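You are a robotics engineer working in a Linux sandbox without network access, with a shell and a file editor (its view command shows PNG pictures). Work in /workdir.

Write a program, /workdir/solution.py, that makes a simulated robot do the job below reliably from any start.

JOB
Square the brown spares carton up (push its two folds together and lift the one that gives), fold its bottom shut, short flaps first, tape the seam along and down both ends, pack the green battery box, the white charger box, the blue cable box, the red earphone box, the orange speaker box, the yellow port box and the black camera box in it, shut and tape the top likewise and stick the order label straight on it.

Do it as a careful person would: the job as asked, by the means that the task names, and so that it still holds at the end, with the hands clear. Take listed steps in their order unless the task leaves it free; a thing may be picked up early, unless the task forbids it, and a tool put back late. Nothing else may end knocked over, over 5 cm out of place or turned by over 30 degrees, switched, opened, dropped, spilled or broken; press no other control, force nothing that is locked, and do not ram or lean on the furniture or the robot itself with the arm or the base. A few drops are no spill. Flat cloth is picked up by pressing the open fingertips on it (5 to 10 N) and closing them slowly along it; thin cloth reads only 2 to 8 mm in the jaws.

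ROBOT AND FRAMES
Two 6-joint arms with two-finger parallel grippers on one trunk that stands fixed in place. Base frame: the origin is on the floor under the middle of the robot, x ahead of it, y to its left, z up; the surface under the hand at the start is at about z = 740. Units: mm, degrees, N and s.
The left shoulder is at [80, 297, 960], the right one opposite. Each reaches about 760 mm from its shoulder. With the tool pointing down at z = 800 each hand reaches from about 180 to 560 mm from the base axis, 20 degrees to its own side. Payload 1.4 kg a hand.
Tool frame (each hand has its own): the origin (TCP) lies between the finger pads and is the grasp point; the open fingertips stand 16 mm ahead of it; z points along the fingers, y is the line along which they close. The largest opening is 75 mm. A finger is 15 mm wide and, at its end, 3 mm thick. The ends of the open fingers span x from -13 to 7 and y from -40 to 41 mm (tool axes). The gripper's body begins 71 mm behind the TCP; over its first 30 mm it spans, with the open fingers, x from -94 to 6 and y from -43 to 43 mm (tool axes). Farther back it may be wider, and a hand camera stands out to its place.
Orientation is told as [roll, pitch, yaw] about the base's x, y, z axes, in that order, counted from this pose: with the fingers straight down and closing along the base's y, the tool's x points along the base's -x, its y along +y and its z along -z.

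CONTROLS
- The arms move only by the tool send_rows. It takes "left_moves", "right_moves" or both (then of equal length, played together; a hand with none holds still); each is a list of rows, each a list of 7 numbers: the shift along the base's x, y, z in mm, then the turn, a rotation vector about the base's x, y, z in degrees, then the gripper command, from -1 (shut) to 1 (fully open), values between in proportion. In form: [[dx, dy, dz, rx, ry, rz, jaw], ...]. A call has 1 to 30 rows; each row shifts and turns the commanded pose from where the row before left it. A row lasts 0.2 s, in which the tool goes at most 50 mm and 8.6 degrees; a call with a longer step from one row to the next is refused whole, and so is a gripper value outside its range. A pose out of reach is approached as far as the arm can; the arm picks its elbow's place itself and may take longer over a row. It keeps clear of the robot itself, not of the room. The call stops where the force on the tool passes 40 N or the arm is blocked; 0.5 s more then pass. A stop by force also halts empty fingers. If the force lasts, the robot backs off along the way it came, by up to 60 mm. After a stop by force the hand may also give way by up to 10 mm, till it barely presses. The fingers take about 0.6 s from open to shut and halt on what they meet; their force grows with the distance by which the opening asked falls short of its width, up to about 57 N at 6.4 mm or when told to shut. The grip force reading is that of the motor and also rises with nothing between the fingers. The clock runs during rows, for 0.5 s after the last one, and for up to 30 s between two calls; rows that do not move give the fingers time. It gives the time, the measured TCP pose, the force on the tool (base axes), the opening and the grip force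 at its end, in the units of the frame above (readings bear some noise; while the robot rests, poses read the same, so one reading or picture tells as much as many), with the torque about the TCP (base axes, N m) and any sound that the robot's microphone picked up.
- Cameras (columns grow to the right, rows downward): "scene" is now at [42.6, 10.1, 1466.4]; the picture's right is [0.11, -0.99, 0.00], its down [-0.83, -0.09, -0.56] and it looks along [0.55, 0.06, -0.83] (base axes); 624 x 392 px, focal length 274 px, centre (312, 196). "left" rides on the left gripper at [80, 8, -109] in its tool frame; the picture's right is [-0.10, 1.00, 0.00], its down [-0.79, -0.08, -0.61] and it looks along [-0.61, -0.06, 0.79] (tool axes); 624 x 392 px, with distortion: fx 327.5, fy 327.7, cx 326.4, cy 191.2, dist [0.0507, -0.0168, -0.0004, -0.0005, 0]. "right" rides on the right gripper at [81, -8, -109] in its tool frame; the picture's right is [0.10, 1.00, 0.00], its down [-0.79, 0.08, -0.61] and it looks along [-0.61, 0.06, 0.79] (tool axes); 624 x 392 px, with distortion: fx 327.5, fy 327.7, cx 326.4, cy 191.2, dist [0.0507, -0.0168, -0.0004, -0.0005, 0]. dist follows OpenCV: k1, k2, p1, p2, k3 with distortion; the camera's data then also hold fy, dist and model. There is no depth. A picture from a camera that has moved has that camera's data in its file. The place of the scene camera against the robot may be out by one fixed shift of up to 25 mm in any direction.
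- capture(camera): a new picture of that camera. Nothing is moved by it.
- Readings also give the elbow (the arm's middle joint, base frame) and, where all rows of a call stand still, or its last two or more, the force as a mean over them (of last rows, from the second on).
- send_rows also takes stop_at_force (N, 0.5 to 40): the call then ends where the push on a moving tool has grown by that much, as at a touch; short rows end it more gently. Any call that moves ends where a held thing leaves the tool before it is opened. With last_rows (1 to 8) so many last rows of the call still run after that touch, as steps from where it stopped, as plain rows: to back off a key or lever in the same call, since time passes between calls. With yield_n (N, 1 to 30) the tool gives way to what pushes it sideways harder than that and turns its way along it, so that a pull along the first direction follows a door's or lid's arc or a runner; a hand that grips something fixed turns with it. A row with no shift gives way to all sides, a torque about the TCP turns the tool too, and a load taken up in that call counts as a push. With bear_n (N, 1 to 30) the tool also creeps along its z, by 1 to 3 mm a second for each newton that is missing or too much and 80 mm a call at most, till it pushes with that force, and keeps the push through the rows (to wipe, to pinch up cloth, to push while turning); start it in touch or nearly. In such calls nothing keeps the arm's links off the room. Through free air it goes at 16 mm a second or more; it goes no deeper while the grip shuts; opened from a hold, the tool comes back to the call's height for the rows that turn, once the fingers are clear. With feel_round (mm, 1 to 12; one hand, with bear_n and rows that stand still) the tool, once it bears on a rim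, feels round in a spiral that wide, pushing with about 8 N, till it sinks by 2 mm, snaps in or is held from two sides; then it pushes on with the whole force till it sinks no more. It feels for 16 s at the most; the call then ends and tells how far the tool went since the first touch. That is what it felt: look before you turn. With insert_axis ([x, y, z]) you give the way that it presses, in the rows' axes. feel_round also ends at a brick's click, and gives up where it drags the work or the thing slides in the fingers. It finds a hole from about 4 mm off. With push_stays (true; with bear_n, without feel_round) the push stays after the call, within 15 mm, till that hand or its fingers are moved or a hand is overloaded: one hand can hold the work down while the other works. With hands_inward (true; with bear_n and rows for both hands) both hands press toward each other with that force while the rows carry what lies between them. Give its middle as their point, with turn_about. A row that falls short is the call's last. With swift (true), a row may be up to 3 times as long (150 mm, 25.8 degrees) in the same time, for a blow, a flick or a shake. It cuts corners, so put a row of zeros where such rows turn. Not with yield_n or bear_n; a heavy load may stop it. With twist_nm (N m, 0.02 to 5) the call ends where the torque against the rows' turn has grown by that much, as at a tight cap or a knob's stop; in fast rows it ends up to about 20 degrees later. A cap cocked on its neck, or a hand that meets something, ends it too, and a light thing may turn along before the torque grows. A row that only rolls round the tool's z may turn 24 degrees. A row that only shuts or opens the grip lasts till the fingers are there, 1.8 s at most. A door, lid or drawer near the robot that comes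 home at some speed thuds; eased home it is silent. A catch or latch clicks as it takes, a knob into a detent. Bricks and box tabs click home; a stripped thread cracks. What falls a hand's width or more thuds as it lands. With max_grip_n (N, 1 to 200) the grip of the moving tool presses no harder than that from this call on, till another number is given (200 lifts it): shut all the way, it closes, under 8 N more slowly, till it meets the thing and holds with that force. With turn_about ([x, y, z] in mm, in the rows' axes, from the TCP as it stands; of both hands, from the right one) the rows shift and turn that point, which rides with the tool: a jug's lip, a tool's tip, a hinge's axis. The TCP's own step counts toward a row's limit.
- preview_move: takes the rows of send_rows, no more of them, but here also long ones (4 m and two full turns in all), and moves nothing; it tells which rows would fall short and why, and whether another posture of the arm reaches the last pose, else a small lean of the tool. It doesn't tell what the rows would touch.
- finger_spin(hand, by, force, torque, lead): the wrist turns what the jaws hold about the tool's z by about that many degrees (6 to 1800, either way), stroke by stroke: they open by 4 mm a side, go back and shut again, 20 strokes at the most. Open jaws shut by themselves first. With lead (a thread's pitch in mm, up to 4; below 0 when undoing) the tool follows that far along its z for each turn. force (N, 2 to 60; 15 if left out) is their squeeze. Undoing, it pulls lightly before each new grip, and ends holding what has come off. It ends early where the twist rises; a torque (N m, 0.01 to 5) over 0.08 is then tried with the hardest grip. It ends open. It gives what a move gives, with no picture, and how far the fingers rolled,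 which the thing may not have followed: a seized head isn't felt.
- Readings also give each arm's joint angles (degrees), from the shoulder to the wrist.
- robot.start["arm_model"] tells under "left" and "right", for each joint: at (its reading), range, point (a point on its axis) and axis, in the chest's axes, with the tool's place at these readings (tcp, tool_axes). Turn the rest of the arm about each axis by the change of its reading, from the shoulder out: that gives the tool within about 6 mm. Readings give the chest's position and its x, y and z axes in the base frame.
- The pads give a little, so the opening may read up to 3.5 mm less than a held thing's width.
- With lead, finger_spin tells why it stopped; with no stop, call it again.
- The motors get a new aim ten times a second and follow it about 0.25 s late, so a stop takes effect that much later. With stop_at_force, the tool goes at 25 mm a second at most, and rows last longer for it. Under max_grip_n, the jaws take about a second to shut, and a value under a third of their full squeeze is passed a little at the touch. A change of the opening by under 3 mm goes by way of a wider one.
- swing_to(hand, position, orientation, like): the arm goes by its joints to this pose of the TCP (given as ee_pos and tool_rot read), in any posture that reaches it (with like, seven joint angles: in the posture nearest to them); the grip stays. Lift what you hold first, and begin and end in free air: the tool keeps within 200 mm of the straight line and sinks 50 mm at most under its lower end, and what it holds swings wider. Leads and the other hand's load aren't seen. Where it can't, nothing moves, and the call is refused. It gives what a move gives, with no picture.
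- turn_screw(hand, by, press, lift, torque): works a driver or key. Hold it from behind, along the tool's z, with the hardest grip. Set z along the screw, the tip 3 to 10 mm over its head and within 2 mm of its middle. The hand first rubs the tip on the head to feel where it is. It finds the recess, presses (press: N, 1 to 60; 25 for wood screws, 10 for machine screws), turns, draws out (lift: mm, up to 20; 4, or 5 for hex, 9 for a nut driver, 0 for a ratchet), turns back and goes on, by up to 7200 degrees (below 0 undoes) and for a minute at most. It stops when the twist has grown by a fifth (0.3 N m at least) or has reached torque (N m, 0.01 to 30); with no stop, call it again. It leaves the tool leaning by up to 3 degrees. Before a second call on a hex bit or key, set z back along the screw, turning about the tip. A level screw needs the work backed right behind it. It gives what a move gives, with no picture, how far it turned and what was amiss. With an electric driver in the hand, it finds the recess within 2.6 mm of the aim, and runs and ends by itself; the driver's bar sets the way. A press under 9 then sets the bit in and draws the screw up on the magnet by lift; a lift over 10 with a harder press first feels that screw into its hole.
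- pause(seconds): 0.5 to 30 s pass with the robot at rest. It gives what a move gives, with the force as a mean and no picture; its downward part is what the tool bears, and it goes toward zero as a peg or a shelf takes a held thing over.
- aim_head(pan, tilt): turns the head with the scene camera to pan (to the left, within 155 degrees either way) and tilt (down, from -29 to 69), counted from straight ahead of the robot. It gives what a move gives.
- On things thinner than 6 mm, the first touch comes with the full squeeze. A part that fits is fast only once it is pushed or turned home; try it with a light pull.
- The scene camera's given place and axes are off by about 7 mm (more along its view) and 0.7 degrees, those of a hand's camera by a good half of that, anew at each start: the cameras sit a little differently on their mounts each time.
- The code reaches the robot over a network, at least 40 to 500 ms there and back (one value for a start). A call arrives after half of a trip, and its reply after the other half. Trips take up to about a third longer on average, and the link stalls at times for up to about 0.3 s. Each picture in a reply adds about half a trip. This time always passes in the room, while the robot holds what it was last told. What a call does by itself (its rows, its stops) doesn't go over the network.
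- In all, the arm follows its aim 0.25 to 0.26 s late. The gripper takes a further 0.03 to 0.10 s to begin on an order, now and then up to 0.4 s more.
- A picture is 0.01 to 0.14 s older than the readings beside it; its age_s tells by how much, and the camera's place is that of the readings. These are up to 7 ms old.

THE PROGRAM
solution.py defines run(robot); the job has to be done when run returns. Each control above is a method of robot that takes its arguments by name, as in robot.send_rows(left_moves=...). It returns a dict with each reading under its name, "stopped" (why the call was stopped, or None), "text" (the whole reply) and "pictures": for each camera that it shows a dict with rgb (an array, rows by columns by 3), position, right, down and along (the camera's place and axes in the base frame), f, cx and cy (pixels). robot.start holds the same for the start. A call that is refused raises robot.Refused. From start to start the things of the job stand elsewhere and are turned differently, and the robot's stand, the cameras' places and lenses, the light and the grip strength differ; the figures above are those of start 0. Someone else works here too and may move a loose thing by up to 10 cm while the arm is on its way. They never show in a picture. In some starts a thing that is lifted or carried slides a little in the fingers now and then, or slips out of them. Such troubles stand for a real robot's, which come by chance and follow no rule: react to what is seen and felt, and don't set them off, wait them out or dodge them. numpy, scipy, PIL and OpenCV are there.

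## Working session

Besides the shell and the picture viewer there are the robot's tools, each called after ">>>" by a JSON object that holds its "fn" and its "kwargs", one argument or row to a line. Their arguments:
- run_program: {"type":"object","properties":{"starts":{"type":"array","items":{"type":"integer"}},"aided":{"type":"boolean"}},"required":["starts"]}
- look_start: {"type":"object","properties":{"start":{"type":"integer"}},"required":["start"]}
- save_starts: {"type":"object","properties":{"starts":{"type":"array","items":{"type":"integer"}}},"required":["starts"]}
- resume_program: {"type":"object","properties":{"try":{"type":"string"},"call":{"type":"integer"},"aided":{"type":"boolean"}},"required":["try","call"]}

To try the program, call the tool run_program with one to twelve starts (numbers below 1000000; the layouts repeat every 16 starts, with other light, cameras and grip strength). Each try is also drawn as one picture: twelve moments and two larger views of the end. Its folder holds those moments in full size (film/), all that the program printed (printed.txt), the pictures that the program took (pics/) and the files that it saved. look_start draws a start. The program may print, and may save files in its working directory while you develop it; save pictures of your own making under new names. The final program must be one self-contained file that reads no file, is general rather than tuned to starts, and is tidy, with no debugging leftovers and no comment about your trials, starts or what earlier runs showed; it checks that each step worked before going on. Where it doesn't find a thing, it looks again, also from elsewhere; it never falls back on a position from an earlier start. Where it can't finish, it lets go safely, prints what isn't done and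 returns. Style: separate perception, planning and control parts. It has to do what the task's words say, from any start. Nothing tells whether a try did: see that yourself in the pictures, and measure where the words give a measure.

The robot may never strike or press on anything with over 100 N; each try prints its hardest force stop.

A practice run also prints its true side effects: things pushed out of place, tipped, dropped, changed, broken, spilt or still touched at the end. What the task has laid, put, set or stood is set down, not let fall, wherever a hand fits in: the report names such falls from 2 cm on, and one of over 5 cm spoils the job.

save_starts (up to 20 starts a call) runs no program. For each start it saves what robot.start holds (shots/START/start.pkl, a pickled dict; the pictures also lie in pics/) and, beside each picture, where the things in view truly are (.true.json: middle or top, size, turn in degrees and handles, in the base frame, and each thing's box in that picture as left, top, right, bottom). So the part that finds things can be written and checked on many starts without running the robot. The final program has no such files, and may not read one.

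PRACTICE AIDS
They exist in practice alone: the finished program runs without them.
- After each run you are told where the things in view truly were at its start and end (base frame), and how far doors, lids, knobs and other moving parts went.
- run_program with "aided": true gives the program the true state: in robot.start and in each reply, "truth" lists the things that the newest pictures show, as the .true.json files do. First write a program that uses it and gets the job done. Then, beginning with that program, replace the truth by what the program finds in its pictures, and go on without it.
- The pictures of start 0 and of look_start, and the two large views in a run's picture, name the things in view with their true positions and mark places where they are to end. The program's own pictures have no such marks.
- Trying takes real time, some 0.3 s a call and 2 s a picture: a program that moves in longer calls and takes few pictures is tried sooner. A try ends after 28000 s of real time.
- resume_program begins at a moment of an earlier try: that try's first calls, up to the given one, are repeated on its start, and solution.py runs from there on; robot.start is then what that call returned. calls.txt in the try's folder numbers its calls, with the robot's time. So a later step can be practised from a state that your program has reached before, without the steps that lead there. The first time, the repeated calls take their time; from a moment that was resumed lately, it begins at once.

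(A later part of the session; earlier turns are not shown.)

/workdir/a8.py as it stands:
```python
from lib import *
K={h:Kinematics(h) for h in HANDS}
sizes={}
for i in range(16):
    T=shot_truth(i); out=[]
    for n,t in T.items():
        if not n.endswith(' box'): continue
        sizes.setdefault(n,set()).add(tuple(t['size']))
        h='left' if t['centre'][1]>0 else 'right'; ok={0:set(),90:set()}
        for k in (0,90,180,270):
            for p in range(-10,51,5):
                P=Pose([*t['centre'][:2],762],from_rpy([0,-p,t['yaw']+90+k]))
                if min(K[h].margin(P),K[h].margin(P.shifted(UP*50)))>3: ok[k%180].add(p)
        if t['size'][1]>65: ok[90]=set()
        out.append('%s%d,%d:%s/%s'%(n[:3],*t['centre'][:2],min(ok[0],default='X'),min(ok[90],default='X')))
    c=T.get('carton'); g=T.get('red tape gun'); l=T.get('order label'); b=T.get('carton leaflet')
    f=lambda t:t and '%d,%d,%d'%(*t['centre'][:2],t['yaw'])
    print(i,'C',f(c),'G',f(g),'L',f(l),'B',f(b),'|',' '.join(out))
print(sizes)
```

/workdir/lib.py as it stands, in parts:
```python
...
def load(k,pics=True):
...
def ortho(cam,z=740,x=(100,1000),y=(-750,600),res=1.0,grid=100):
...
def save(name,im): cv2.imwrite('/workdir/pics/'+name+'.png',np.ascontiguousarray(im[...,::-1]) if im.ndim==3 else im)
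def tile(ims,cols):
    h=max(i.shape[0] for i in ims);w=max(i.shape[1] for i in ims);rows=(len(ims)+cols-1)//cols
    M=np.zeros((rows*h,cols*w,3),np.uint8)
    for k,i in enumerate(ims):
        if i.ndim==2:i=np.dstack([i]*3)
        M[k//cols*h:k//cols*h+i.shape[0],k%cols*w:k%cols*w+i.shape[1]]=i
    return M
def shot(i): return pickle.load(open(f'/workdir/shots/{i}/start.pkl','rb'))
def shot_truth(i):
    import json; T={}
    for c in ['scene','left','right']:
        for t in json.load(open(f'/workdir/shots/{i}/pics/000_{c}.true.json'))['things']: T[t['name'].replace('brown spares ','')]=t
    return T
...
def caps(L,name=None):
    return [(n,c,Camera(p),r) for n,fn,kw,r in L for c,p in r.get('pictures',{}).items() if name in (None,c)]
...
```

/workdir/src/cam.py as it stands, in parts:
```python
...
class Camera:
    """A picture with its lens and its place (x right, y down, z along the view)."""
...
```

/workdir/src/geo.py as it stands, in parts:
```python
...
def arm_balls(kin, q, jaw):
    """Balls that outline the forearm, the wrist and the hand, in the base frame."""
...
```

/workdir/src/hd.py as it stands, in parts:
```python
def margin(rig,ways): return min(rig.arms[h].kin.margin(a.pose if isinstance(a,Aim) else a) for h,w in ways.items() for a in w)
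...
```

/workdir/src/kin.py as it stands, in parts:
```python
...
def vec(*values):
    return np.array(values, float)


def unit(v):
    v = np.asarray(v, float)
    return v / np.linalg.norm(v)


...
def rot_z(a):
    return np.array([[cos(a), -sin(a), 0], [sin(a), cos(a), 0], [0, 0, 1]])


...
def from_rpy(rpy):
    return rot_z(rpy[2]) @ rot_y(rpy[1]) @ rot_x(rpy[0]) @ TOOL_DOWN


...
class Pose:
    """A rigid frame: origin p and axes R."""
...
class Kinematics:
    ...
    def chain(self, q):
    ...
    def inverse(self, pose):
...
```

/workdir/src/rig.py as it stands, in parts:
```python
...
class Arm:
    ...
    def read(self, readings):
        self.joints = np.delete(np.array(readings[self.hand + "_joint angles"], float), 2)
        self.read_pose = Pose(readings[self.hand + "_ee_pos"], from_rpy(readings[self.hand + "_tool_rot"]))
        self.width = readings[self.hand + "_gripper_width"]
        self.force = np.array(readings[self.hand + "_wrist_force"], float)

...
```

```bash
cd /workdir; cat lib.py v.py a3.py; ls runs; ls shots/3 shots/3/pics; cat shots/3/pics/*scene*.true.json | head -150
```

```text
import pickle, glob, cv2, numpy as np
np.set_printoptions(precision=1,suppress=True,linewidth=200)
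def rundir(k):
    k=str(k).split('_')
    return sorted(glob.glob(f'/workdir/runs/{int(k[0]):03d}_'+('start'+k[1] if len(k)>1 else '*')))[0]
def load(k,pics=True):
    out=[]
    with open(rundir(k)+'/log.pkl','rb') as f:
        while True:
            try: e=pickle.load(f)
            except Exception: break
            if pics:
                for p in e[3].get('pictures',{}).values(): p['rgb']=cv2.imdecode(p['rgb'],1)
            out.append(e)
    return out
for _f in ('kin','cam'): exec(open(f'/workdir/src/{_f}.py').read())
def ortho(cam,z=740,x=(100,1000),y=(-750,600),res=1.0,grid=100):
    X,Y=np.meshgrid(np.arange(x[1],x[0],-res),np.arange(y[1],y[0],-res),indexing='ij')
    im=cam.sample(np.stack([X,Y,np.full_like(X,z)],-1)).copy()
    if grid:
        o=im.copy()
        for gx in range(int(np.ceil(x[0]/grid))*grid,int(x[1]),grid):
            r=int((x[1]-gx)/res); cv2.line(o,(0,r),(im.shape[1],r),(0,255,255),1); cv2.putText(im,str(gx),(2,r-2),0,0.4,(255,255,0),1)
        for gy in range(int(np.ceil(y[0]/grid))*grid,int(y[1]),grid):
            c=int((y[1]-gy)/res); cv2.line(o,(c,0),(c,im.shape[0]),(0,255,255),1); cv2.putText(im,str(gy),(c+2,12),0,0.4,(255,255,0),1)
        im=cv2.addWeighted(im,0.8,o,0.2,0)
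    return im
def save(name,im): cv2.imwrite('/workdir/pics/'+name+'.png',np.ascontiguousarray(im[...,::-1]) if im.ndim==3 else im)
def tile(ims,cols):
    h=max(i.shape[0] for i in ims);w=max(i.shape[1] for i in ims);rows=(len(ims)+cols-1)//cols
    M=np.zeros((rows*h,cols*w,3),np.uint8)
    for k,i in enumerate(ims):
        if i.ndim==2:i=np.dstack([i]*3)
        M[k//cols*h:k//cols*h+i.shape[0],k%cols*w:k%cols*w+i.shape[1]]=i
    return M
def shot(i): return pickle.load(open(f'/workdir/shots/{i}/start.pkl','rb'))
def shot_truth(i):
    import json; T={}
    for c in ['scene','left','right']:
        for t in json.load(open(f'/workdir/shots/{i}/pics/000_{c}.true.json'))['things']: T[t['name'].replace('brown spares ','')]=t
    return T
def truth(r): return {t['name'].replace('brown spares ',''):t for t in r.get('truth') or []}
def caps(L,name=None):
    return [(n,c,Camera(p),r) for n,fn,kw,r in L for c,p in r.get('pictures',{}).items() if name in (None,c)]
def planeview(cam,F,u,v,res=0.5,grid=20):
    """ortho picture of the xy plane of frame F; x to the right, y up"""
    U,V=np.meshgrid(np.arange(u[0],u[1],res),np.arange(v[1],v[0],-res))
    im=cam.sample(F(np.stack([U,V,0*U],-1))); im=(255*(im/255.)**0.6).astype(np.uint8); o=im.copy()
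    for g in range(int(np.ceil(u[0]/grid))*grid,int(u[1]),grid):
        c=int((g-u[0])/res); cv2.line(o,(c,0),(c,9999),(0,255,255),1); cv2.putText(im,str(g),(c+1,12),0,0.35,(255,255,0),1)
    for g in range(int(np.ceil(v[0]/grid))*grid,int(v[1]),grid):
        r=int((v[1]-g)/res); cv2.line(o,(0,r),(9999,r),(0,255,255),1); cv2.putText(im,str(g),(2,r-2),0,0.35,(255,255,0),1)
    return cv2.addWeighted(im,0.75,o,0.25,0)
def truepose(r,h):
    a=r['state']['arms'][h]; return Kinematics(h).forward(a['joints']+a['offset'])
def truecam(cam,r,h):
    a=r['state']['arms'][h]; return cam.placed(truepose(r,h)@Kinematics(h).forward(a['joints']).inv()@cam.pose)
# usage: v.py run cols scale items...   item: callno | callno:crop(x0,y0,x1,y1) | all | scene | hands ; scene pictures are cropped by default
import sys; from lib import *
C=caps(load(sys.argv[1])); cols=int(sys.argv[2]); sc=float(sys.argv[3]); ims=[]; scrop=(130,40,530,300)
for it in sys.argv[4:]:
    if it.startswith('c='): scrop=tuple(map(int,it[2:].split(','))); continue
    k,*cr=it.split(':')
    if '-' in k: a,b=map(int,k.split('-')); sel=[c for c in C if a<=c[0]<=b]
    else: sel=[c for c in C if c[0]>0 and (k=='all' or c[1]==k or (k=='hands' and c[1]!='scene')) or str(c[0])==k]
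    for n,c,cam,r in sel:
        im=cam.rgb; box=tuple(map(int,cr[0].split(','))) if cr else scrop if c=='scene' else None
        if box: im=im[box[1]:box[3],box[0]:box[2]]
        f=sc*min(624/im.shape[1],392/im.shape[0]); im=cv2.resize(im,None,fx=f,fy=f,interpolation=cv2.INTER_CUBIC if f>1 else cv2.INTER_AREA)
        im=(255*(im/255.)**0.75).astype(np.uint8)
        cv2.putText(im,f'{n} {c}',(3,14),0,0.5,(255,255,0),1); ims.append(im)
save('o',tile(ims,cols)); print([(c[0],c[1][0]) for c in C] if not ims else len(ims))
from lib import *
import sys
np.set_printoptions(precision=2)
def chroma(rgb):
    f=cv2.GaussianBlur(rgb.astype(np.float32),(0,0),0.7)+4
    return np.log(f[...,0]/f[...,2]),np.log(f.mean(-1))
def zt(y): return 753.7 if y<35 else 753.7-(y-35)/170*6
def model(g):
    Hb,Hl,yl,yr,cb,cl,sl=vec(136,132,204,-204,50.5,47,36)+g
    return [((-Hb,-200),(-Hb,30),1),((-Hl,40),(-Hl,200),2),((Hb,30),(Hb,-200),1),((Hl,200),(Hl,40),2),((-130,yl),(130,yl),1),((130,yr),(-130,yr),1),
 ((-cb,-200),(-cb,30),0),((cb,-200),(cb,30),0),((-cl,40),(-cl,200),0),((cl,40),(cl,200),0),((-130,sl),(-55,sl),0),((130,sl),(55,sl),0)]
def pts(g,F):
    P=[];D=[];K=[]
    for (a,b,k),(a0,b0,_) in zip(model(g),model(g*0)):
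        t=np.linspace(0.03,0.97,int(np.hypot(a0[0]-b0[0],a0[1]-b0[1])/12))[:,None];A=vec(*a,zt(a[1]));B=vec(*b,zt(b[1]))
        P.append(A+(B-A)*t);D.append(unit(B-A)+0*t);K+=[k]*len(t)
    return F(np.vstack(P)),np.vstack(D)@F.R.T,np.array(K)
for run in sys.argv[1:]:
  L=load(run); T=truth(L[0][3]); c=T['carton']
  d=vec(*T['carton left wall']['pivot'])-T['carton back wall']['pivot']; yaw=atan2(d[1],d[0])-90
  F0=Pose((vec(*c['centre'])+T['carton back wall']['centre'])/2*[1,1,0],rot_z(yaw))
  for h in HANDS:
    k=Kinematics(h);V=[];last=None;dq=np.zeros(6)
    for n,fn,kw,r in L:
        if h+'_ee_pos' in r:last=r
        if fn=='note' and kw['h']==h: dq=kw['q']-kw['qc']
        if h in r.get('pictures',{}):
            cam=Camera(r['pictures'][h]);q=np.delete(last[h+'_joint angles'],2);ch,lum=chroma(cam.rgb)
            dark=np.zeros(ch.shape,np.uint8)
            cv2.fillPoly(dark,[np.int32([(238,128),(55,300),(90,392),(560,392),(565,295),(410,140),(392,150),(395,325),(325,320),(320,280),(235,275),(250,135)])],1)
            if h=='left': dark=cv2.dilate(cv2.morphologyEx((lum<np.log(60)).astype(np.uint8),cv2.MORPH_OPEN,np.ones((7,7))),np.ones((11,11)))
            V.append(dict(cam=cam,q=q,ch=ch,lum=lum,dark=dark.astype(np.float32),dq=np.clip(dq,-.5,.5)*2,m=k.forward(q).inv()@cam.pose))
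    if len(V)<6: continue
    M=Pose(np.mean([v['m'].p for v in V],0),Rotation.from_matrix([v['m'].R for v in V]).mean().as_matrix())
    for v in V:
        p,a,t=k.chain(v['q']); mass=[(1.2,(p[1]+p[2])/2,1),(1.0,(p[2]+p[3])/2,2),(.5,p[3],3),(.4,p[4],4),(.6,p[4]+t.R[:,2]*70,5)]
        v['g']=np.array([sum(m*np.cross(c_-p[j],-UP)@a[j]/100 for m,c_,l in mass if l>=j) for j in range(6)])
    def campose(x,v): return k.forward(v['q']+x[:6]+x[12:18]*v['g']+x[18:24]*v['dq'])@Pose(M.p+x[6:9],from_rotvec(x[9:12])@M.R)
    for mode in (0,1):
      sig=np.r_[[3]*6,[3]*3,[.3]*3,[1 if mode else 1e-4]*6,[.5 if mode else 1e-4]*6,[3]*7,.4,.4,.1]
      x=np.zeros(len(sig))
      FF=lambda x:F0@Pose([x[31],x[32],0],rot_z(x[33]))
      for W in (40,25,15,8,5,4):
        P,D,K=pts(x[24:31],FF(x));obs=[]
        for v in V:
            cm=v['cam'].placed(campose(x,v));u=cm.project(P);d=cm.project(P+D)-u;d/=np.linalg.norm(d,axis=1)[:,None];nn=np.c_[d[:,1],-d[:,0]]
            s=np.arange(-W,W+.1,.25); px=(u[:,None]+nn[:,None]*s[None,:,None]).astype(np.float32)
            def S(im,o): return cv2.remap(im,px[...,0]+np.float32(o*nn[:,:1]),px[...,1]+np.float32(o*nn[:,1:]),1,borderValue=np.nan)
            ch,lum=v['ch'],v['lum']
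            out=np.cross(UP,D); far=((P-cm.pose.p)*out).sum(1)>0
            sc=np.where(K[:,None]>0,S(ch,-1.5)-S(ch,1.5),np.minimum(S(lum,-3),S(lum,3))-S(lum,0))
            sc=np.where((S(v['dark'],0)<.1)&np.isfinite(sc)&(S(ch,-3)>0.35),sc,-1)
            kk=sc.argmax(1); ok=(sc.max(1)>np.where(K>0,.12,.03))&((K>0)|(W<20))&((K==0)|(far&(K==1))|(W>10))
            obs.append((ok,nn[ok],px[np.arange(len(kk)),kk][ok]))
        def f(x):
            P=pts(x[24:31],FF(x))[0]
            return np.concatenate([((v['cam'].placed(campose(x,v)).project(P[o[0]])-o[2])*o[1]).sum(1) for v,o in zip(V,obs)])
        for it in range(3):
            r=f(x);J=np.array([(f(x+e*sig*1e-3)-r)*1e3 for e in np.eye(len(x))]).T;w=1/(1+(r/max(W/6,.7))**2)/max(W/6,.7)**2/4
            x=x+sig*np.linalg.solve(J.T@(J*w[:,None])+np.eye(len(x)),-J.T@(w*r)-x/sig)
      r=f(x);print(run,h,'n',len(r),'med %.2f'%np.median(np.abs(r)),'off',x[:6],'mount',x[6:12],'geo',x[24:31])
      if mode: print('     flex',x[12:18],'lash',x[18:24],'g',np.mean([v['g'] for v in V],0),'M',M.p)
003_start0
004_start0
005_start0
005_start1
005_start8
006_start8
007_start8
008_start8
009_start8
010_start8
011_start8
012_start8
013_start8
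014_start8
015_start8
016_start8
017_start8
018_start8
019_start8
020_start8
021_start8
022_start8
023_start8
024_start8
025_start8
026_start8
027_start8
028_start8
029_start8
030_start8
031_start8
032_start8
033_start8
shots/3:
pics
start.pkl

shots/3/pics:
000_left.json
000_left.png
000_left.true.json
000_right.json
000_right.png
000_right.true.json
000_scene.json
000_scene.png
000_scene.true.json
{"time_s": 0.0, "things": [{"name": "brown spares carton", "centre": [438.0, -83.0, 742.0], "size": [240.0, 101.0, 4.0], "yaw": -75.0, "tilt": 0, "foot_top_z": [740.0, 743.0]}, {"name": "green battery box", "centre": [665.0, 106.0, 749.0], "size": [54.0, 72.0, 18.0], "yaw": -22.0, "tilt": 0, "foot_top_z": [740.0, 758.0], "box": [184, 127, 211, 144]}, {"name": "brown spares carton inside", "top": [395.0, -95.0, 828.0], "size": [228.0, 158.0], "yaw": -75.0}, {"name": "white charger box", "centre": [424.0, 133.0, 757.0], "size": [46.0, 62.0, 34.0], "yaw": -151.0, "tilt": 0, "foot_top_z": [740.0, 774.0], "box": [187, 186, 218, 215]}, {"name": "blue cable box", "centre": [422.0, 255.0, 752.0], "size": [40.0, 76.0, 24.0], "yaw": 6.0, "tilt": 0, "foot_top_z": [740.0, 764.0], "box": [141, 203, 176, 229]}, {"name": "red earphone box", "centre": [501.0, 237.0, 754.0], "size": [52.0, 58.0, 28.0], "yaw": 18.0, "tilt": 0, "foot_top_z": [740.0, 768.0], "box": [146, 176, 177, 204]}, {"name": "orange speaker box", "centre": [559.0, 123.0, 753.0], "size": [44.0, 56.0, 26.0], "yaw": 28.0, "tilt": 0, "foot_top_z": [740.0, 766.0], "box": [184, 151, 211, 175]}, {"name": "yellow port box", "centre": [307.0, -421.0, 750.0], "size": [42.0, 52.0, 20.0], "yaw": -62.0, "tilt": 0, "foot_top_z": [740.0, 760.0], "box": [385, 165, 409, 187]}, {"name": "black camera box", "centre": [314.0, 229.0, 751.0], "size":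 [38.0, 48.0, 22.0], "yaw": 8.0, "tilt": 0, "foot_top_z": [740.0, 762.0], "box": [161, 238, 187, 261]}, {"name": "order label", "centre": [682.0, -482.0, 815.0], "size": [76.0, 114.0, 0.0], "yaw": -143.0, "tilt": 0, "foot_top_z": [814.0, 816.0], "box": [347, 67, 376, 84]}, {"name": "brown spares carton back bottom flap", "centre": [391.0, -272.0, 752.0], "handles": [[367.0, -318.0, 752.0]], "moves": "turns", "axis": [0.26, -0.97, 0.0], "pivot": [433.0, -260.0, 752.0], "now": 0.0, "shut_open": [90.0, 0.0], "box": [300, 146, 378, 199]}, {"name": "brown spares carton front bottom flap", "centre": [347.0, -107.0, 742.0], "handles": [[304.0, -79.0, 742.0]], "moves": "turns", "axis": [-0.26, 0.97, 0.0], "pivot": [389.0, -96.0, 742.0], "now": 0.0, "shut_open": [90.0, 0.0], "box": [265, 179, 334, 233]}, {"name": "brown spares carton left bottom flap", "centre": [342.0, -72.0, 749.0], "handles": [[315.0, -108.0, 750.0]], "moves": "turns", "axis": [0.26, -0.97, 0.03], "pivot": [384.0, -61.0, 749.0], "now": 0.0, "shut_open": [90.0, 0.0], "box": [249, 177, 314, 231]}, {"name": "brown spares carton back wall", "centre": [482.0, -247.0, 752.0], "moves": "turns", "axis": [-0.97, -0.26, 0.0], "pivot": [512.0, -363.0, 750.0], "now": 178.0, "shut_open": [90.0, 0.0], "box": [280, 129, 353, 178]}, {"name": "brown spares carton left wall", "centre": [429.0, -49.0, 749.0], "moves": "turns", "axis": [-0.97, -0.26, 0.0], "pivot": [451.0, -131.0, 750.0], "now": 2.0, "shut_open": [90.0, 0.0], "box": [232, 155, 298, 209]}, {"name": "open hand-over box", "centre": [560.0, 450.0, 782.0], "size": [190.0, 170.0, 45.0], "yaw": 0.0, "tilt": 0, "foot_top_z": [760.0, 805.0], "box": [30, 151, 114, 236]}]}
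```

View /workdir/start0/pics/000_scene.png

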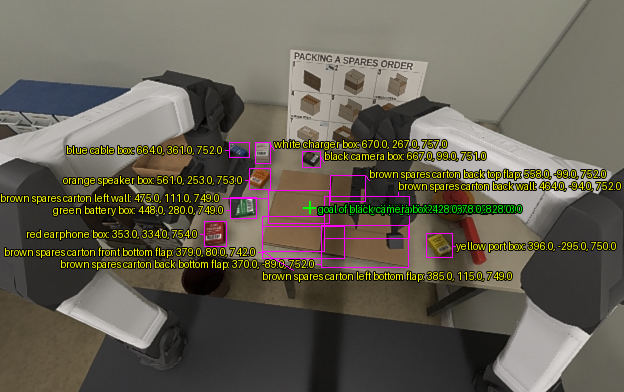

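```bash
cd /workdir; cat > /tmp/x.py <<'E'
import sys; sys.path.insert(0,'/workdir')
from lib import *
C=caps(load('33')); n,c,cam,r=C[-1]
im=cv2.resize(cam.rgb,None,fx=2,fy=2,interpolation=cv2.INTER_CUBIC); save('o',im)
ims=[]
for i in range(16):
    s=shot(i); cam=Camera(s['pictures']['scene']); im=ortho(cam,740,(150,1000),(-700,600),3.3,0); im=(255*(im/255.)**0.7).astype(np.uint8); cv2.putText(im,str(i),(3,14),0,0.5,(255,255,0),1); ims.append(im)
save('lay',tile(ims,4))
E
timeout 100 python3 /tmp/x.py; timeout 200 python3 a8.py | cut -c1-220 | head -40
```

```text
0 C 473,75,-93 G None L 728,-385,-133 B None | gre448,280:-10/X whi670,267:35/X blu664,361:50/X red353,334:-10/-10 ora561,253:5/-10 yel396,-295:-10/-10 bla667,99:X/40
1 C 481,-13,-78 G None L 728,-431,-120 B None | gre421,178:-10/X whi668,93:40/X blu521,216:-10/X red330,151:-10/-10 ora680,304:35/X yel378,-378:-10/-10 bla624,223:25/30
2 C 448,99,-99 G None L 737,-326,-131 B None | gre677,-11:X/X whi407,331:-10/-10 blu658,340:X/X red370,406:-10/-10 ora528,292:-10/-5 yel375,-242:-10/-10 bla571,376:10/10
3 C 438,-83,-75 G None L 682,-482,-143 B None | gre665,106:X/X whi424,133:-10/-10 blu422,255:-10/X red501,237:-10/-5 ora559,123:15/15 yel307,-421:-10/-10 bla314,229:-10/-10 ope560,450:-10/X
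4 C 420,-19,-111 G None L 635,-394,-132 B None | gre414,179:-10/X whi275,161:-10/-10 blu539,227:0/X red274,308:-10/-10 ora556,314:5/-10 yel325,-331:-10/-10 bla428,282:-10/-10
5 C 387,41,-94 G None L 642,-343,-136 B None | gre399,232:-10/X whi295,263:-10/-10 blu578,71:X/X red258,353:-10/-10 ora505,296:-10/-5 yel297,-343:-10/-10 bla492,211:-10/-5
6 C 395,74,-92 G None L 645,-331,-124 B None | gre420,323:-10/X whi292,290:-10/-10 blu575,249:-10/X red258,402:-10/-10 ora539,353:-5/0 yel265,-277:-10/-10 bla398,413:-10/-10
7 C 523,-87,-100 G None L None B None | gre547,227:5/X whi379,130:-10/-10 blu722,-102:X/X red421,231:-10/-10 ora678,191:X/40 yel480,-414:-10/-10 bla743,35:X/X
8 C 387,98,-89 G None L 651,-319,-134 B None | gre584,106:25/X whi265,300:-10/-10 blu436,268:-10/X red364,380:-10/-10 ora585,222:-10/15 yel310,-267:-10/-10 bla575,364:-10/10
9 C 514,-56,-88 G None L None B None | gre501,157:-5/X whi382,141:-10/-10 blu596,129:25/X red398,241:-10/-10 ora646,226:X/30 yel400,-434:-10/-10 bla512,246:-5/-10 ope610,450:X/X
10 C 435,95,-90 G None L 671,-288,-132 B None | gre506,274:-10/X whi635,372:25/X blu637,126:X/X red317,343:-10/-10 ora418,407:-10/-10 yel334,-258:-10/-10 bla650,221:45/30
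11 C 443,59,-92 G None L 659,-309,-127 B None | gre350,286:-10/X whi427,401:-10/-10 blu513,240:-5/X red248,265:-10/-10 ora539,401:0/0 yel291,-266:-10/-10 bla322,396:-10/-10
12 C 411,-13,-88 G None L 641,-430,-135 B None | gre467,193:-10/X whi581,145:-10/20 blu591,327:X/X red292,251:-10/-10 ora272,159:-10/-10 yel288,-342:-10/-10 bla381,210:-10/-10
13 C 485,-22,-97 G None L 749,-395,-138 B None | gre647,178:X/X whi418,159:-10/-10 blu641,-160:35/X red543,206:0/5 ora556,314:-10/5 yel393,-358:-10/-10 bla362,262:-10/-10
14 C 384,27,-89 G None L 663,-357,-122 B None | gre382,243:-10/X whi529,246:0/-10 blu591,34:30/X red274,233:-10/-10 ora591,138:-10/20 yel309,-320:-10/-10 bla527,343:-10/0
15 C 442,14,-76 G None L 748,-350,-127 B None | gre480,229:-10/X whi363,198:-10/-10 blu599,231:15/X red333,285:-10/-10 ora536,362:0/-10 yel345,-327:-10/-10 bla421,325:-10/-10
{'green battery box': {(54.0, 72.0, 18.0)}, 'white charger box': {(46.0, 62.0, 34.0)}, 'blue cable box': {(40.0, 76.0, 24.0)}, 'red earphone box': {(52.0, 58.0, 28.0)}, 'orange speaker box': {(44.0, 56.0, 26.0)}, 'yellow
```

View /workdir/pics/o.png

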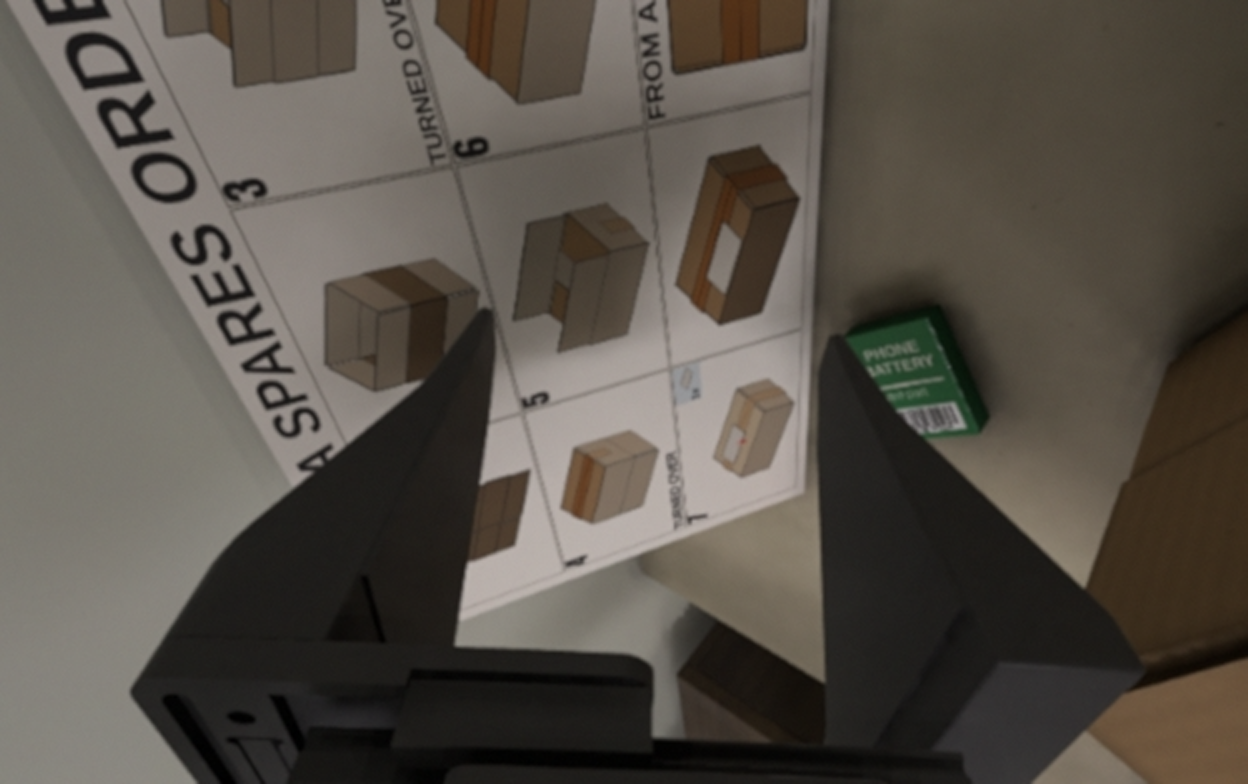

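View /workdir/pics/lay.png

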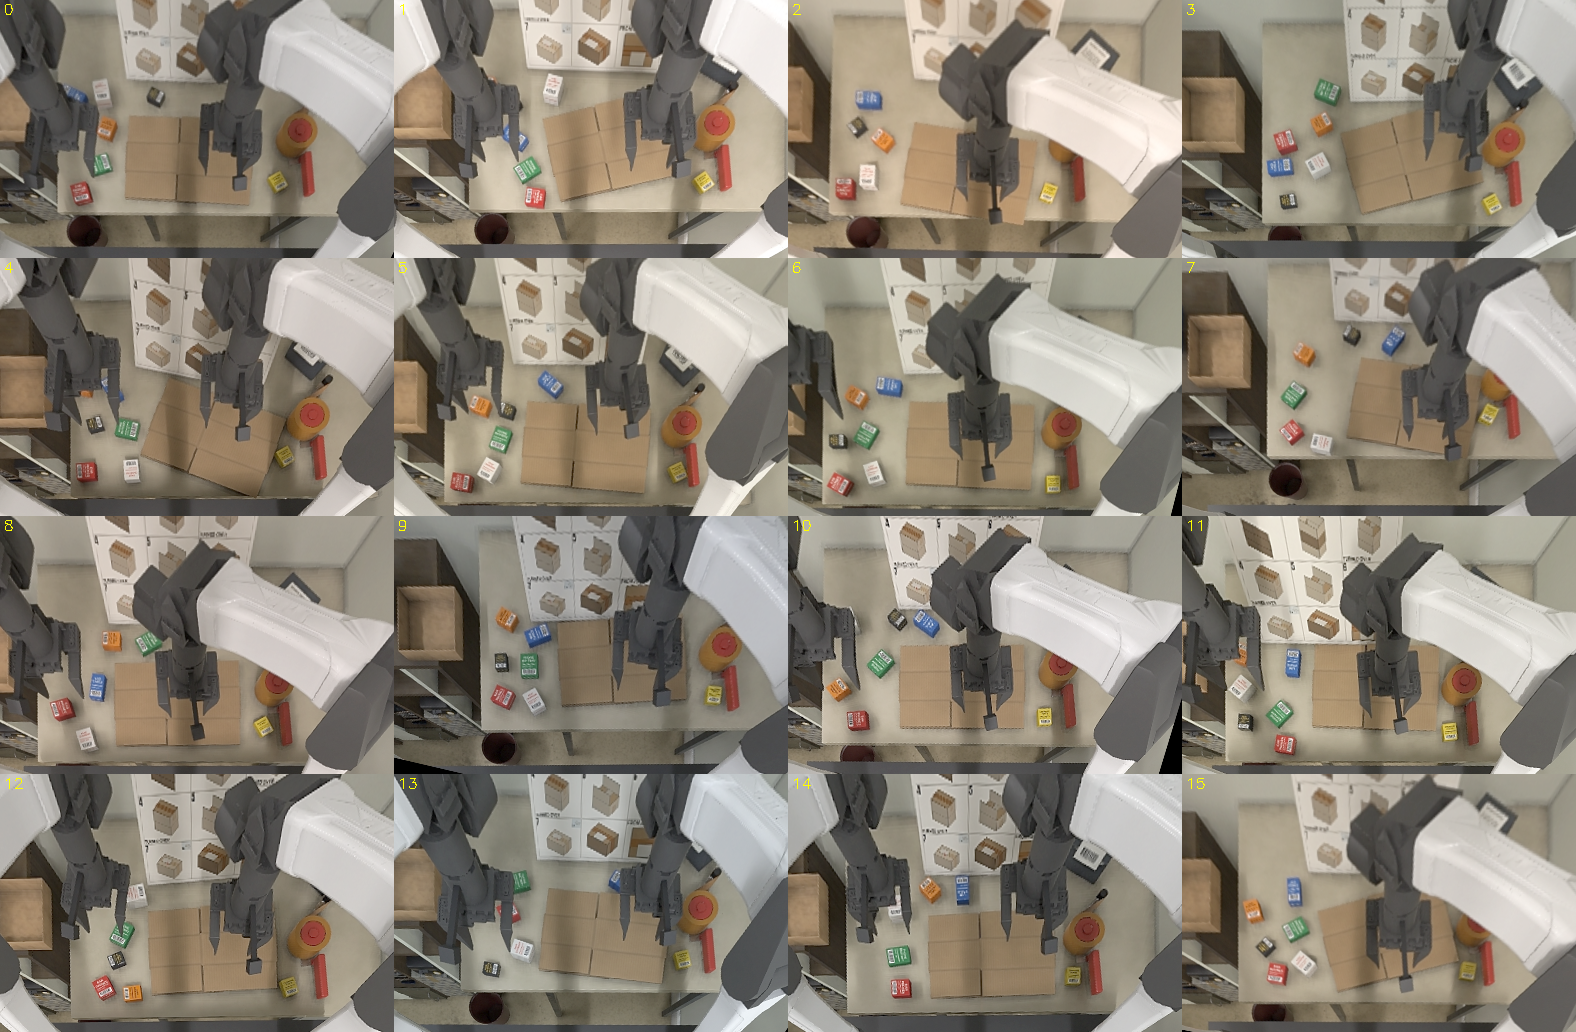

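```bash
cd /workdir; timeout 300 python3 a3.py 5_0 5_1 5_8; cat src/e3.py | cut -c1-250; python3 v.py 5_0 4 0.6 hands
```

```text
5_0 left n 1147 med 0.85 off [ 0.07 -0.44  0.59  0.93  3.37 -4.36] mount [-2.81 -4.1  -0.33  0.45 -0.27  0.13] geo [ 3.01  0.   11.01  4.24  1.27  1.    7.18]
5_0 left n 1166 med 0.50 off [ 0.37  0.57 -0.01  1.58  3.22 -4.27] mount [-2.69 -4.57 -2.26  0.33  0.01  0.14] geo [ 3.97  0.    6.21 -2.13  1.63  0.82  2.42]
     flex [ 0.    0.   -0.21  0.71 -0.21  0.  ] lash [ 0.18  0.09  0.05  0.14 -0.07  0.05] g [0.   7.17 5.   0.27 0.   0.  ] M [  80.34    8.06 -110.14]
5_0 right n 1017 med 0.51 off [-0.34 -0.55  0.87 -0.22  0.7   3.5 ] mount [ 0.51  1.52 -8.2   0.17 -0.1   0.  ] geo [ 0.93  0.   -2.33 -0.43  0.59  0.14 -2.73]
5_0 right n 1012 med 0.36 off [-0.09 -0.91  0.11 -0.02  0.65  3.68] mount [-0.55  1.81 -6.78  0.18  0.   -0.  ] geo [ 0.23  0.    0.11  2.85  0.41 -0.28 -0.07]
     flex [0.   0.07 0.03 0.73 0.21 0.  ] lash [0.11 0.08 0.02 0.04 0.01 0.09] g [ 0.    8.03  4.96  0.24 -0.05 -0.  ] M [  80.9    -8.41 -108.49]
5_1 left n 1210 med 0.73 off [ 0.72  0.06  0.26 -3.03  0.37  0.44] mount [ 8.44  1.54 -1.47  0.32 -0.86 -0.03] geo [-0.68  0.   -4.96 -5.19  0.06 -1.04 -4.28]
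5_1 left n 1217 med 0.47 off [ 0.6  -1.7   2.12 -3.86  0.25  0.28] mount [ 5.29 -0.12 -2.34 -0.02 -0.51  0.01] geo [-1.04  0.   -4.07 -0.24 -0.28 -1.11 -2.57]
     flex [ 0.    0.12 -0.12  0.26 -0.52  0.  ] lash [ 0.17  0.12  0.13 -0.02  0.08  0.11] g [ 0.    8.64  5.05  0.38  0.   -0.  ] M [  80.49    7.76 -110.25]
5_1 right n 806 med 1.45 off [-0.56 -2.29  1.66  1.87  1.28 -1.89] mount [-2.59 -1.01  1.54 -0.21  0.04  0.01] geo [ 5.12  0.    0.93 -4.99  2.85  1.58 -1.54]
5_1 right n 918 med 0.62 off [-0.09  2.78 -2.46  4.3   1.14 -1.3 ] mount [ 0.36  0.52 -1.17 -0.25 -0.29 -0.02] geo [2.2  0.   1.74 0.54 1.21 0.33 1.89]
     flex [ 0.   -0.11 -0.19  1.83 -1.27  0.  ] lash [ 0.03  0.13  0.05  0.18 -0.18 -0.03] g [0.   8.63 4.89 0.13 0.02 0.  ] M [  79.86   -8.02 -109.39]
5_8 left n 1234 med 0.74 off [-0.49 -0.09 -0.12  1.01  0.53 -0.04] mount [-2.52  2.22  0.74  0.31  0.15 -0.05] geo [ 2.44  0.    1.83 -5.44  1.04 -0.   -0.37]
5_8 left n 1256 med 0.49 off [-0.23  0.38  0.73  0.33  0.52  0.29] mount [-3.06 -0.43 -0.8  -0.12  0.53  0.  ] geo [ 2.35  0.   -1.4  -5.83  0.98  0.08 -2.97]
     flex [ 0.   -0.03 -0.15  0.48 -0.7   0.  ] lash [ 0.12  0.14  0.09  0.07 -0.18 -0.08] g [ 0.    6.04  4.92  0.12  0.01 -0.  ] M [  80.02    8.07 -109.68]
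5_8 right n 1158 med 0.83 off [ 0.74 -0.83  0.61 -0.96  1.9  -0.96] mount [ 1.19  0.15  3.78  0.33  0.25 -0.01] geo [-0.41  0.   -1.79  1.96  0.01 -0.81 -1.21]
5_8 right n 1162 med 0.49 off [ 0.64 -0.48  1.44 -1.31  1.72 -1.11] mount [ 1.83 -1.72  3.22  0.    0.01  0.02] geo [-0.96  0.   -1.66  3.22 -0.18 -0.72 -1.19]
     flex [ 0.    0.03 -0.19  1.04 -1.05  0.  ] lash [ 0.22  0.13  0.04 -0.17  0.02 -0.03] g [ 0.    6.92  5.07  0.16 -0.01 -0.  ] M [  80.16   -8.21 -109.49]
def run(robot):
    robot=Logged(robot)
    kin={h:Kinematics(h) for h in HANDS}
    last=robot.start
    cmd={h:Pose(last[h+'_ee_pos'],from_rpy(last[h+'_tool_rot'])) for h in HANDS}
    def go(T,n=None,extra=0):
        Q={h:(kin[h].inverse(cmd[h]),kin[h].inverse(T[h])) for h in T}
        if n is None: n=int(max(np.abs(a-b).max() for a,b in Q.values())/5)+2
        while True:
            rows={};ok=True
            for h in T:
                a,b=Q[h];c=cmd[h];rows[h]=[]
                for i in range(1,n+1):
                    t=i/n; t=t if n<4 else 1-(1-t)**1.4
                    P=kin[h].forward(a+(b-a)*t); d=P.p-c.p; w=to_rotvec(P.R@c.R.T); c=P
                    ok&=np.linalg.norm(d)<49 and np.linalg.norm(w)<8.5
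                    rows[h].append([*map(float,d),*map(float,w),1.0])
                rows[h]+=[[0,0,0,0,0,0,1.0]]*extra
            if ok:break
            n+=1
        for i in range(0,n+extra,30): r=robot.send_rows(**{h+'_moves':rows[h][i:i+30] for h in T})
        for h in T:
            cmd[h]=T[h]; robot.note(h=h,q0=Q[h][0],qc=Q[h][1],q=np.delete(r[h+'_joint angles'],2),F=r[h+'_wrist_force'],M=r[h+'_moment'],n=n)
        if r['stopped'] or 'short' in r['text'] or 'leant' in r['text']: print(robot.n,r['text'][-400:])
    c=robot.truth['carton']; mid=vec(*c['centre'])+rot_z(c['yaw'])@vec(85,0,0)
    rng=np.random.default_rng(1)
    park={h:Pose([250,(330 if h=='left' else -330),1000],from_rpy([0,-10,0])) for h in HANDS}
    go(park); robot.capture(camera='scene')
    for h in HANDS:
        k=0; o='left' if h=='right' else 'right'
        while k<12:
            R=from_rpy([rng.uniform(-50,50),rng.uniform(-30,40),rng.uniform(-130,130)])
            look=R@unit([-0.4,0,0.92])
            if look[2]>-0.6: continue
            cam=mid-look*rng.uniform(260,400)+vec(0,60 if h=='left' else -60,0)
            P=Pose(cam-R@vec(80,0,-109),R)
            if P.p[2]<850 or kin[h].margin(P)<5: continue
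            a,b=kin[h].inverse(cmd[h]),kin[h].inverse(P)
            if min(kin[h].forward(a+(b-a)*t).p[2] for t in np.linspace(0,1,9))<830: continue
            go({h:P,o:kin[o].forward(kin[o].inverse(park[o])+rng.uniform(-5,5,6))}); robot.capture(camera=h); k+=1
            go({g:kin[g].forward(kin[g].inverse(cmd[g])+rng.choice([-4,4],6)) for g in (h,)},n=3)
        go({h:park[h]})
    robot.aim_head(pan=0,tilt=50);robot.capture(camera='scene')
    robot.aim_head(pan=-25,tilt=65);robot.capture(camera='scene')
    robot.aim_head(pan=25,tilt=65);robot.capture(camera='scene')
22
```

View /workdir/pics/o.png

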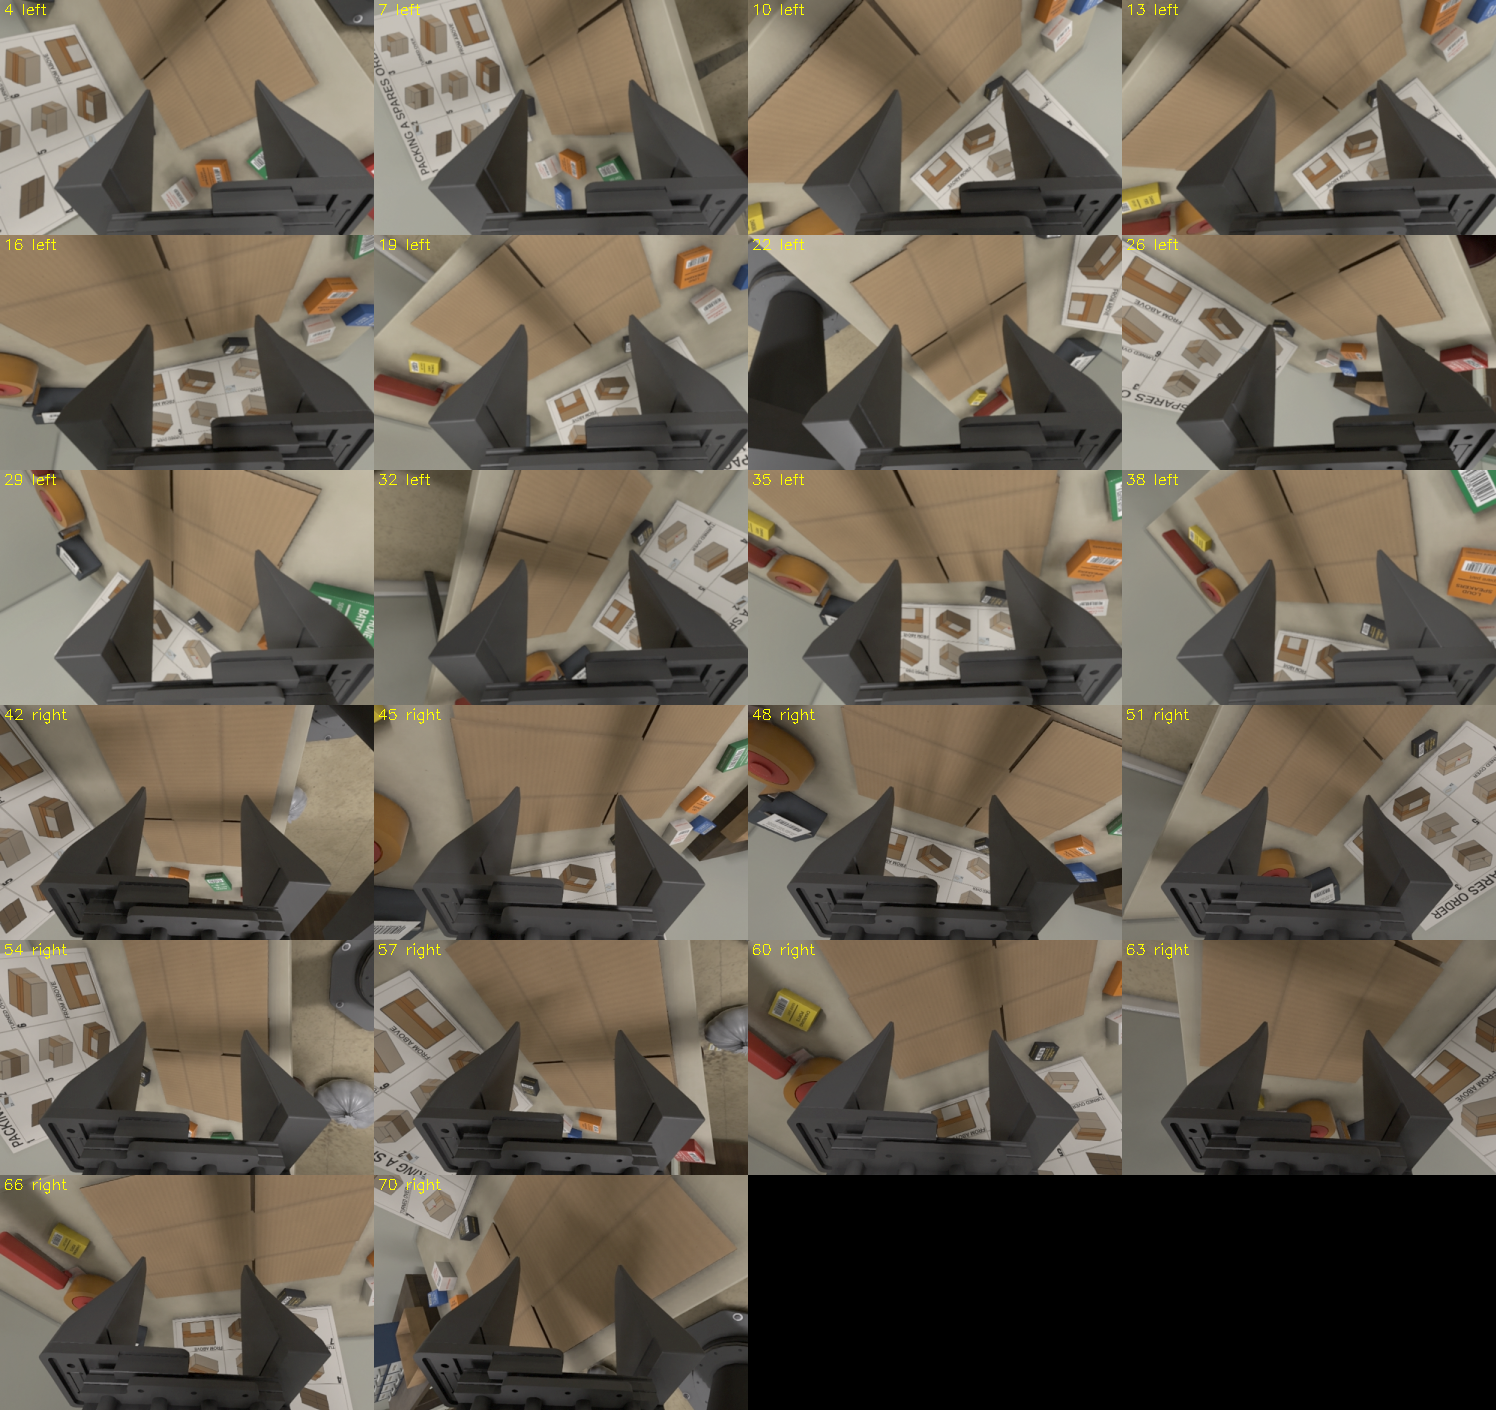

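```bash
cd /workdir; cat > b1.py <<'E'
from lib import *
exec(open('src/geo.py').read())
np.set_printoptions(precision=2)
mids=[]
for i in range(16):
    c=shot_truth(i)['carton']; mids.append(vec(*c['centre'])+rot_z(c['yaw'])@vec(85,0,0))
print(np.round(mids)[:,:2].T)
rng=np.random.default_rng(0)
def view(mid,s,v):
    R=from_rpy(v[:3]); look=R@unit([-0.42,0,0.9]); return Pose(mid+[0,s*v[4],0]-look*v[3]-R@vec(80,0,-109),R),look
for h,s in (('left',1),('right',-1)):
    k=Kinematics(h); cand=[]
    for _ in range(30000):
        v=(rng.integers(-6,7)*10,rng.integers(-6,7)*10,rng.integers(-15,16)*10,rng.choice([240,300,360]),rng.choice([0,80]))
        P,look=view(mids[15],s,v)
        if look[2]>-0.62 or k.margin(P)<6: continue
        ok=0
        for m in mids:
            P,_=view(m,s,v)
            if k.margin(P)<3: break
            b=arm_balls(k,k.inverse(P),75)
            if (b[:,2]-b[:,3]).min()<835 or ((b[:,0]+b[:,3]-(m[0]+160)-(b[:,2]-740)*0.7>0)&(b[:,2]<1040)).any() or (b[:,1]-b[:,3]).min()<-470 or ((b[:,0]-b[:,3]<180)&(b[:,2]<930)).any(): break
            ok+=1
        if ok==16: cand.append(v)
    def JJ(P,at):
        pts,ax,t=k.chain(k.inverse(P)); return np.vstack([np.cross(ax,t(at)-pts).T*np.pi/180,ax.T]),t
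    info=[]
    for v in cand:
        P,look=view(mids[15],s,v); at=vec(80,0,-109)+unit([-0.42,0,0.9])*v[3]; J,t=JJ(P,at)
        lever=t.R@(at-vec(80,0,-109)); X=np.array([np.cross(e,lever) for e in t.R.T]).T*np.pi/180
        A=np.block([[J[:3],t.R,X],[J[3:],np.zeros((3,3)),t.R]])
        C=np.diag([.4,.4,.8,.25,.25,.1])**2*(v[3]/300)**2+J@J.T*0.1**2
        info.append(A.T@np.linalg.solve(C,A))
    lever=vec(-83,0,125); A=np.c_[np.zeros((3,6)),np.eye(3),np.array([np.cross(e,lever) for e in np.eye(3)]).T*np.pi/180]
    H0=np.diag(1/np.r_[.7,.7,.7,2.5,2.5,2.5,3,3,3,.3,.3,.3]**2)+A.T@A/0.6**2
    W=np.zeros((12,12)); n=0
    for _ in range(3000):
        P=Pose([rng.uniform(250,700),s*rng.uniform(-100,400),rng.uniform(750,1000)],from_rpy([-s*rng.uniform(-10,45),rng.uniform(-70,30),rng.uniform(-90,90)]))
        if k.margin(P)>0: J,_=JJ(P,vec(0,0,16)); W[:6,:6]+=J[:3].T@J[:3]; n+=1
    W/=n; cost=lambda S:np.sqrt(np.trace(np.linalg.solve(H0+sum(info[i] for i in S),W)))
    S=[]
    for it in range(7): S.append(min((i for i in range(len(cand)) if i not in S),key=lambda i:cost(S+[i]))); print(h,len(cand),it,round(cost(S),2))
    for it in range(14): S.pop(0); S.append(min((i for i in range(len(cand)) if i not in S),key=lambda i:cost(S+[i])))
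    import itertools
    Q={i:k.inverse(view(mids[15],s,cand[i])[0]) for i in S}; qp=k.inverse(Pose([270,330*s,1030],from_rpy([0,-25,0])))
    o=min(itertools.permutations(S),key=lambda o:np.abs(np.diff([qp]+[Q[i] for i in o]+[qp],axis=0)).max(1).sum())
    print(cost(S),np.abs(np.diff([qp]+[Q[i] for i in o]+[qp],axis=0)).max(1).sum())
    for i in o: print(tuple(map(int,cand[i])),Q[i].round(),view(mids[15],s,cand[i])[0].p.round())
E
timeout 500 python3 b1.py
```

```text
[[ 469.  499.  435.  460.  390.  381.  392.  508.  388.  517.  435.  440.  414.  475.  385.  463.]
 [ -10.  -96.   15. -165.  -98.  -44.  -11. -171.   13. -141.   10.  -26.  -98. -106.  -58.  -68.]]
left 658 0 2.26
left 658 1 1.6
left 658 2 1.27
left 658 3 1.13
left 658 4 1.02
left 658 5 0.94
left 658 6 0.88
0.8625589614049971 526.9413166461886
(-50, 30, 50, 360, 0) [ 23.   8. 149. -27.  58. 102.] [340.  44. 899.]
(-20, -20, 50, 300, 80) [ 51.  25. 101.  36. 112.  93.] [358. -27. 870.]
(10, 50, 90, 300, 80) [ 5. 55. 69. 66. 40. 86.] [491. 104. 881.]
(10, 50, 90, 300, 80) [ 5. 55. 69. 66. 40. 86.] [491. 104. 881.]
(30, 30, -110, 300, 80) [ 61.  37.  92.  44. 131. -60.] [376.  11. 888.]
(30, 30, -110, 300, 80) [ 61.  37.  92.  44. 131. -60.] [376.  11. 888.]
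(10, -20, -110, 300, 80) [ 23.  32.  86.  50.  71. -84.] [470. 114. 877.]
right 1032 0 2.34
right 1032 1 1.59
right 1032 2 1.27
right 1032 3 1.1
right 1032 4 1.0
right 1032 5 0.92
right 1032 6 0.86
0.852847454749068 504.6024825223269
(0, -20, -60, 300, 80) [ 36.  38.  76.  68. 110.  96.] [413. -62. 879.]
(10, 50, -80, 300, 0) [ -3.  38. 100.  42.  39.  81.] [ 451. -165.  881.]
(10, 50, -80, 300, 0) [ -3.  38. 100.  42.  39.  81.] [ 451. -165.  881.]
(-20, 50, 110, 300, 80) [ 57.  44.  92.  59. 141. -55.] [380. -86. 876.]
(10, 50, 150, 300, 80) [ 56.  41.  96.  55. 140. -84.] [396. -78. 881.]
(-10, -20, 110, 300, 0) [ 15.  29.  91.  51.  70. -91.] [ 470. -171.  877.]
(0, -20, 100, 300, 0) [ 16.  39.  74.  65.  70. -84.] [ 480. -167.  879.]
```

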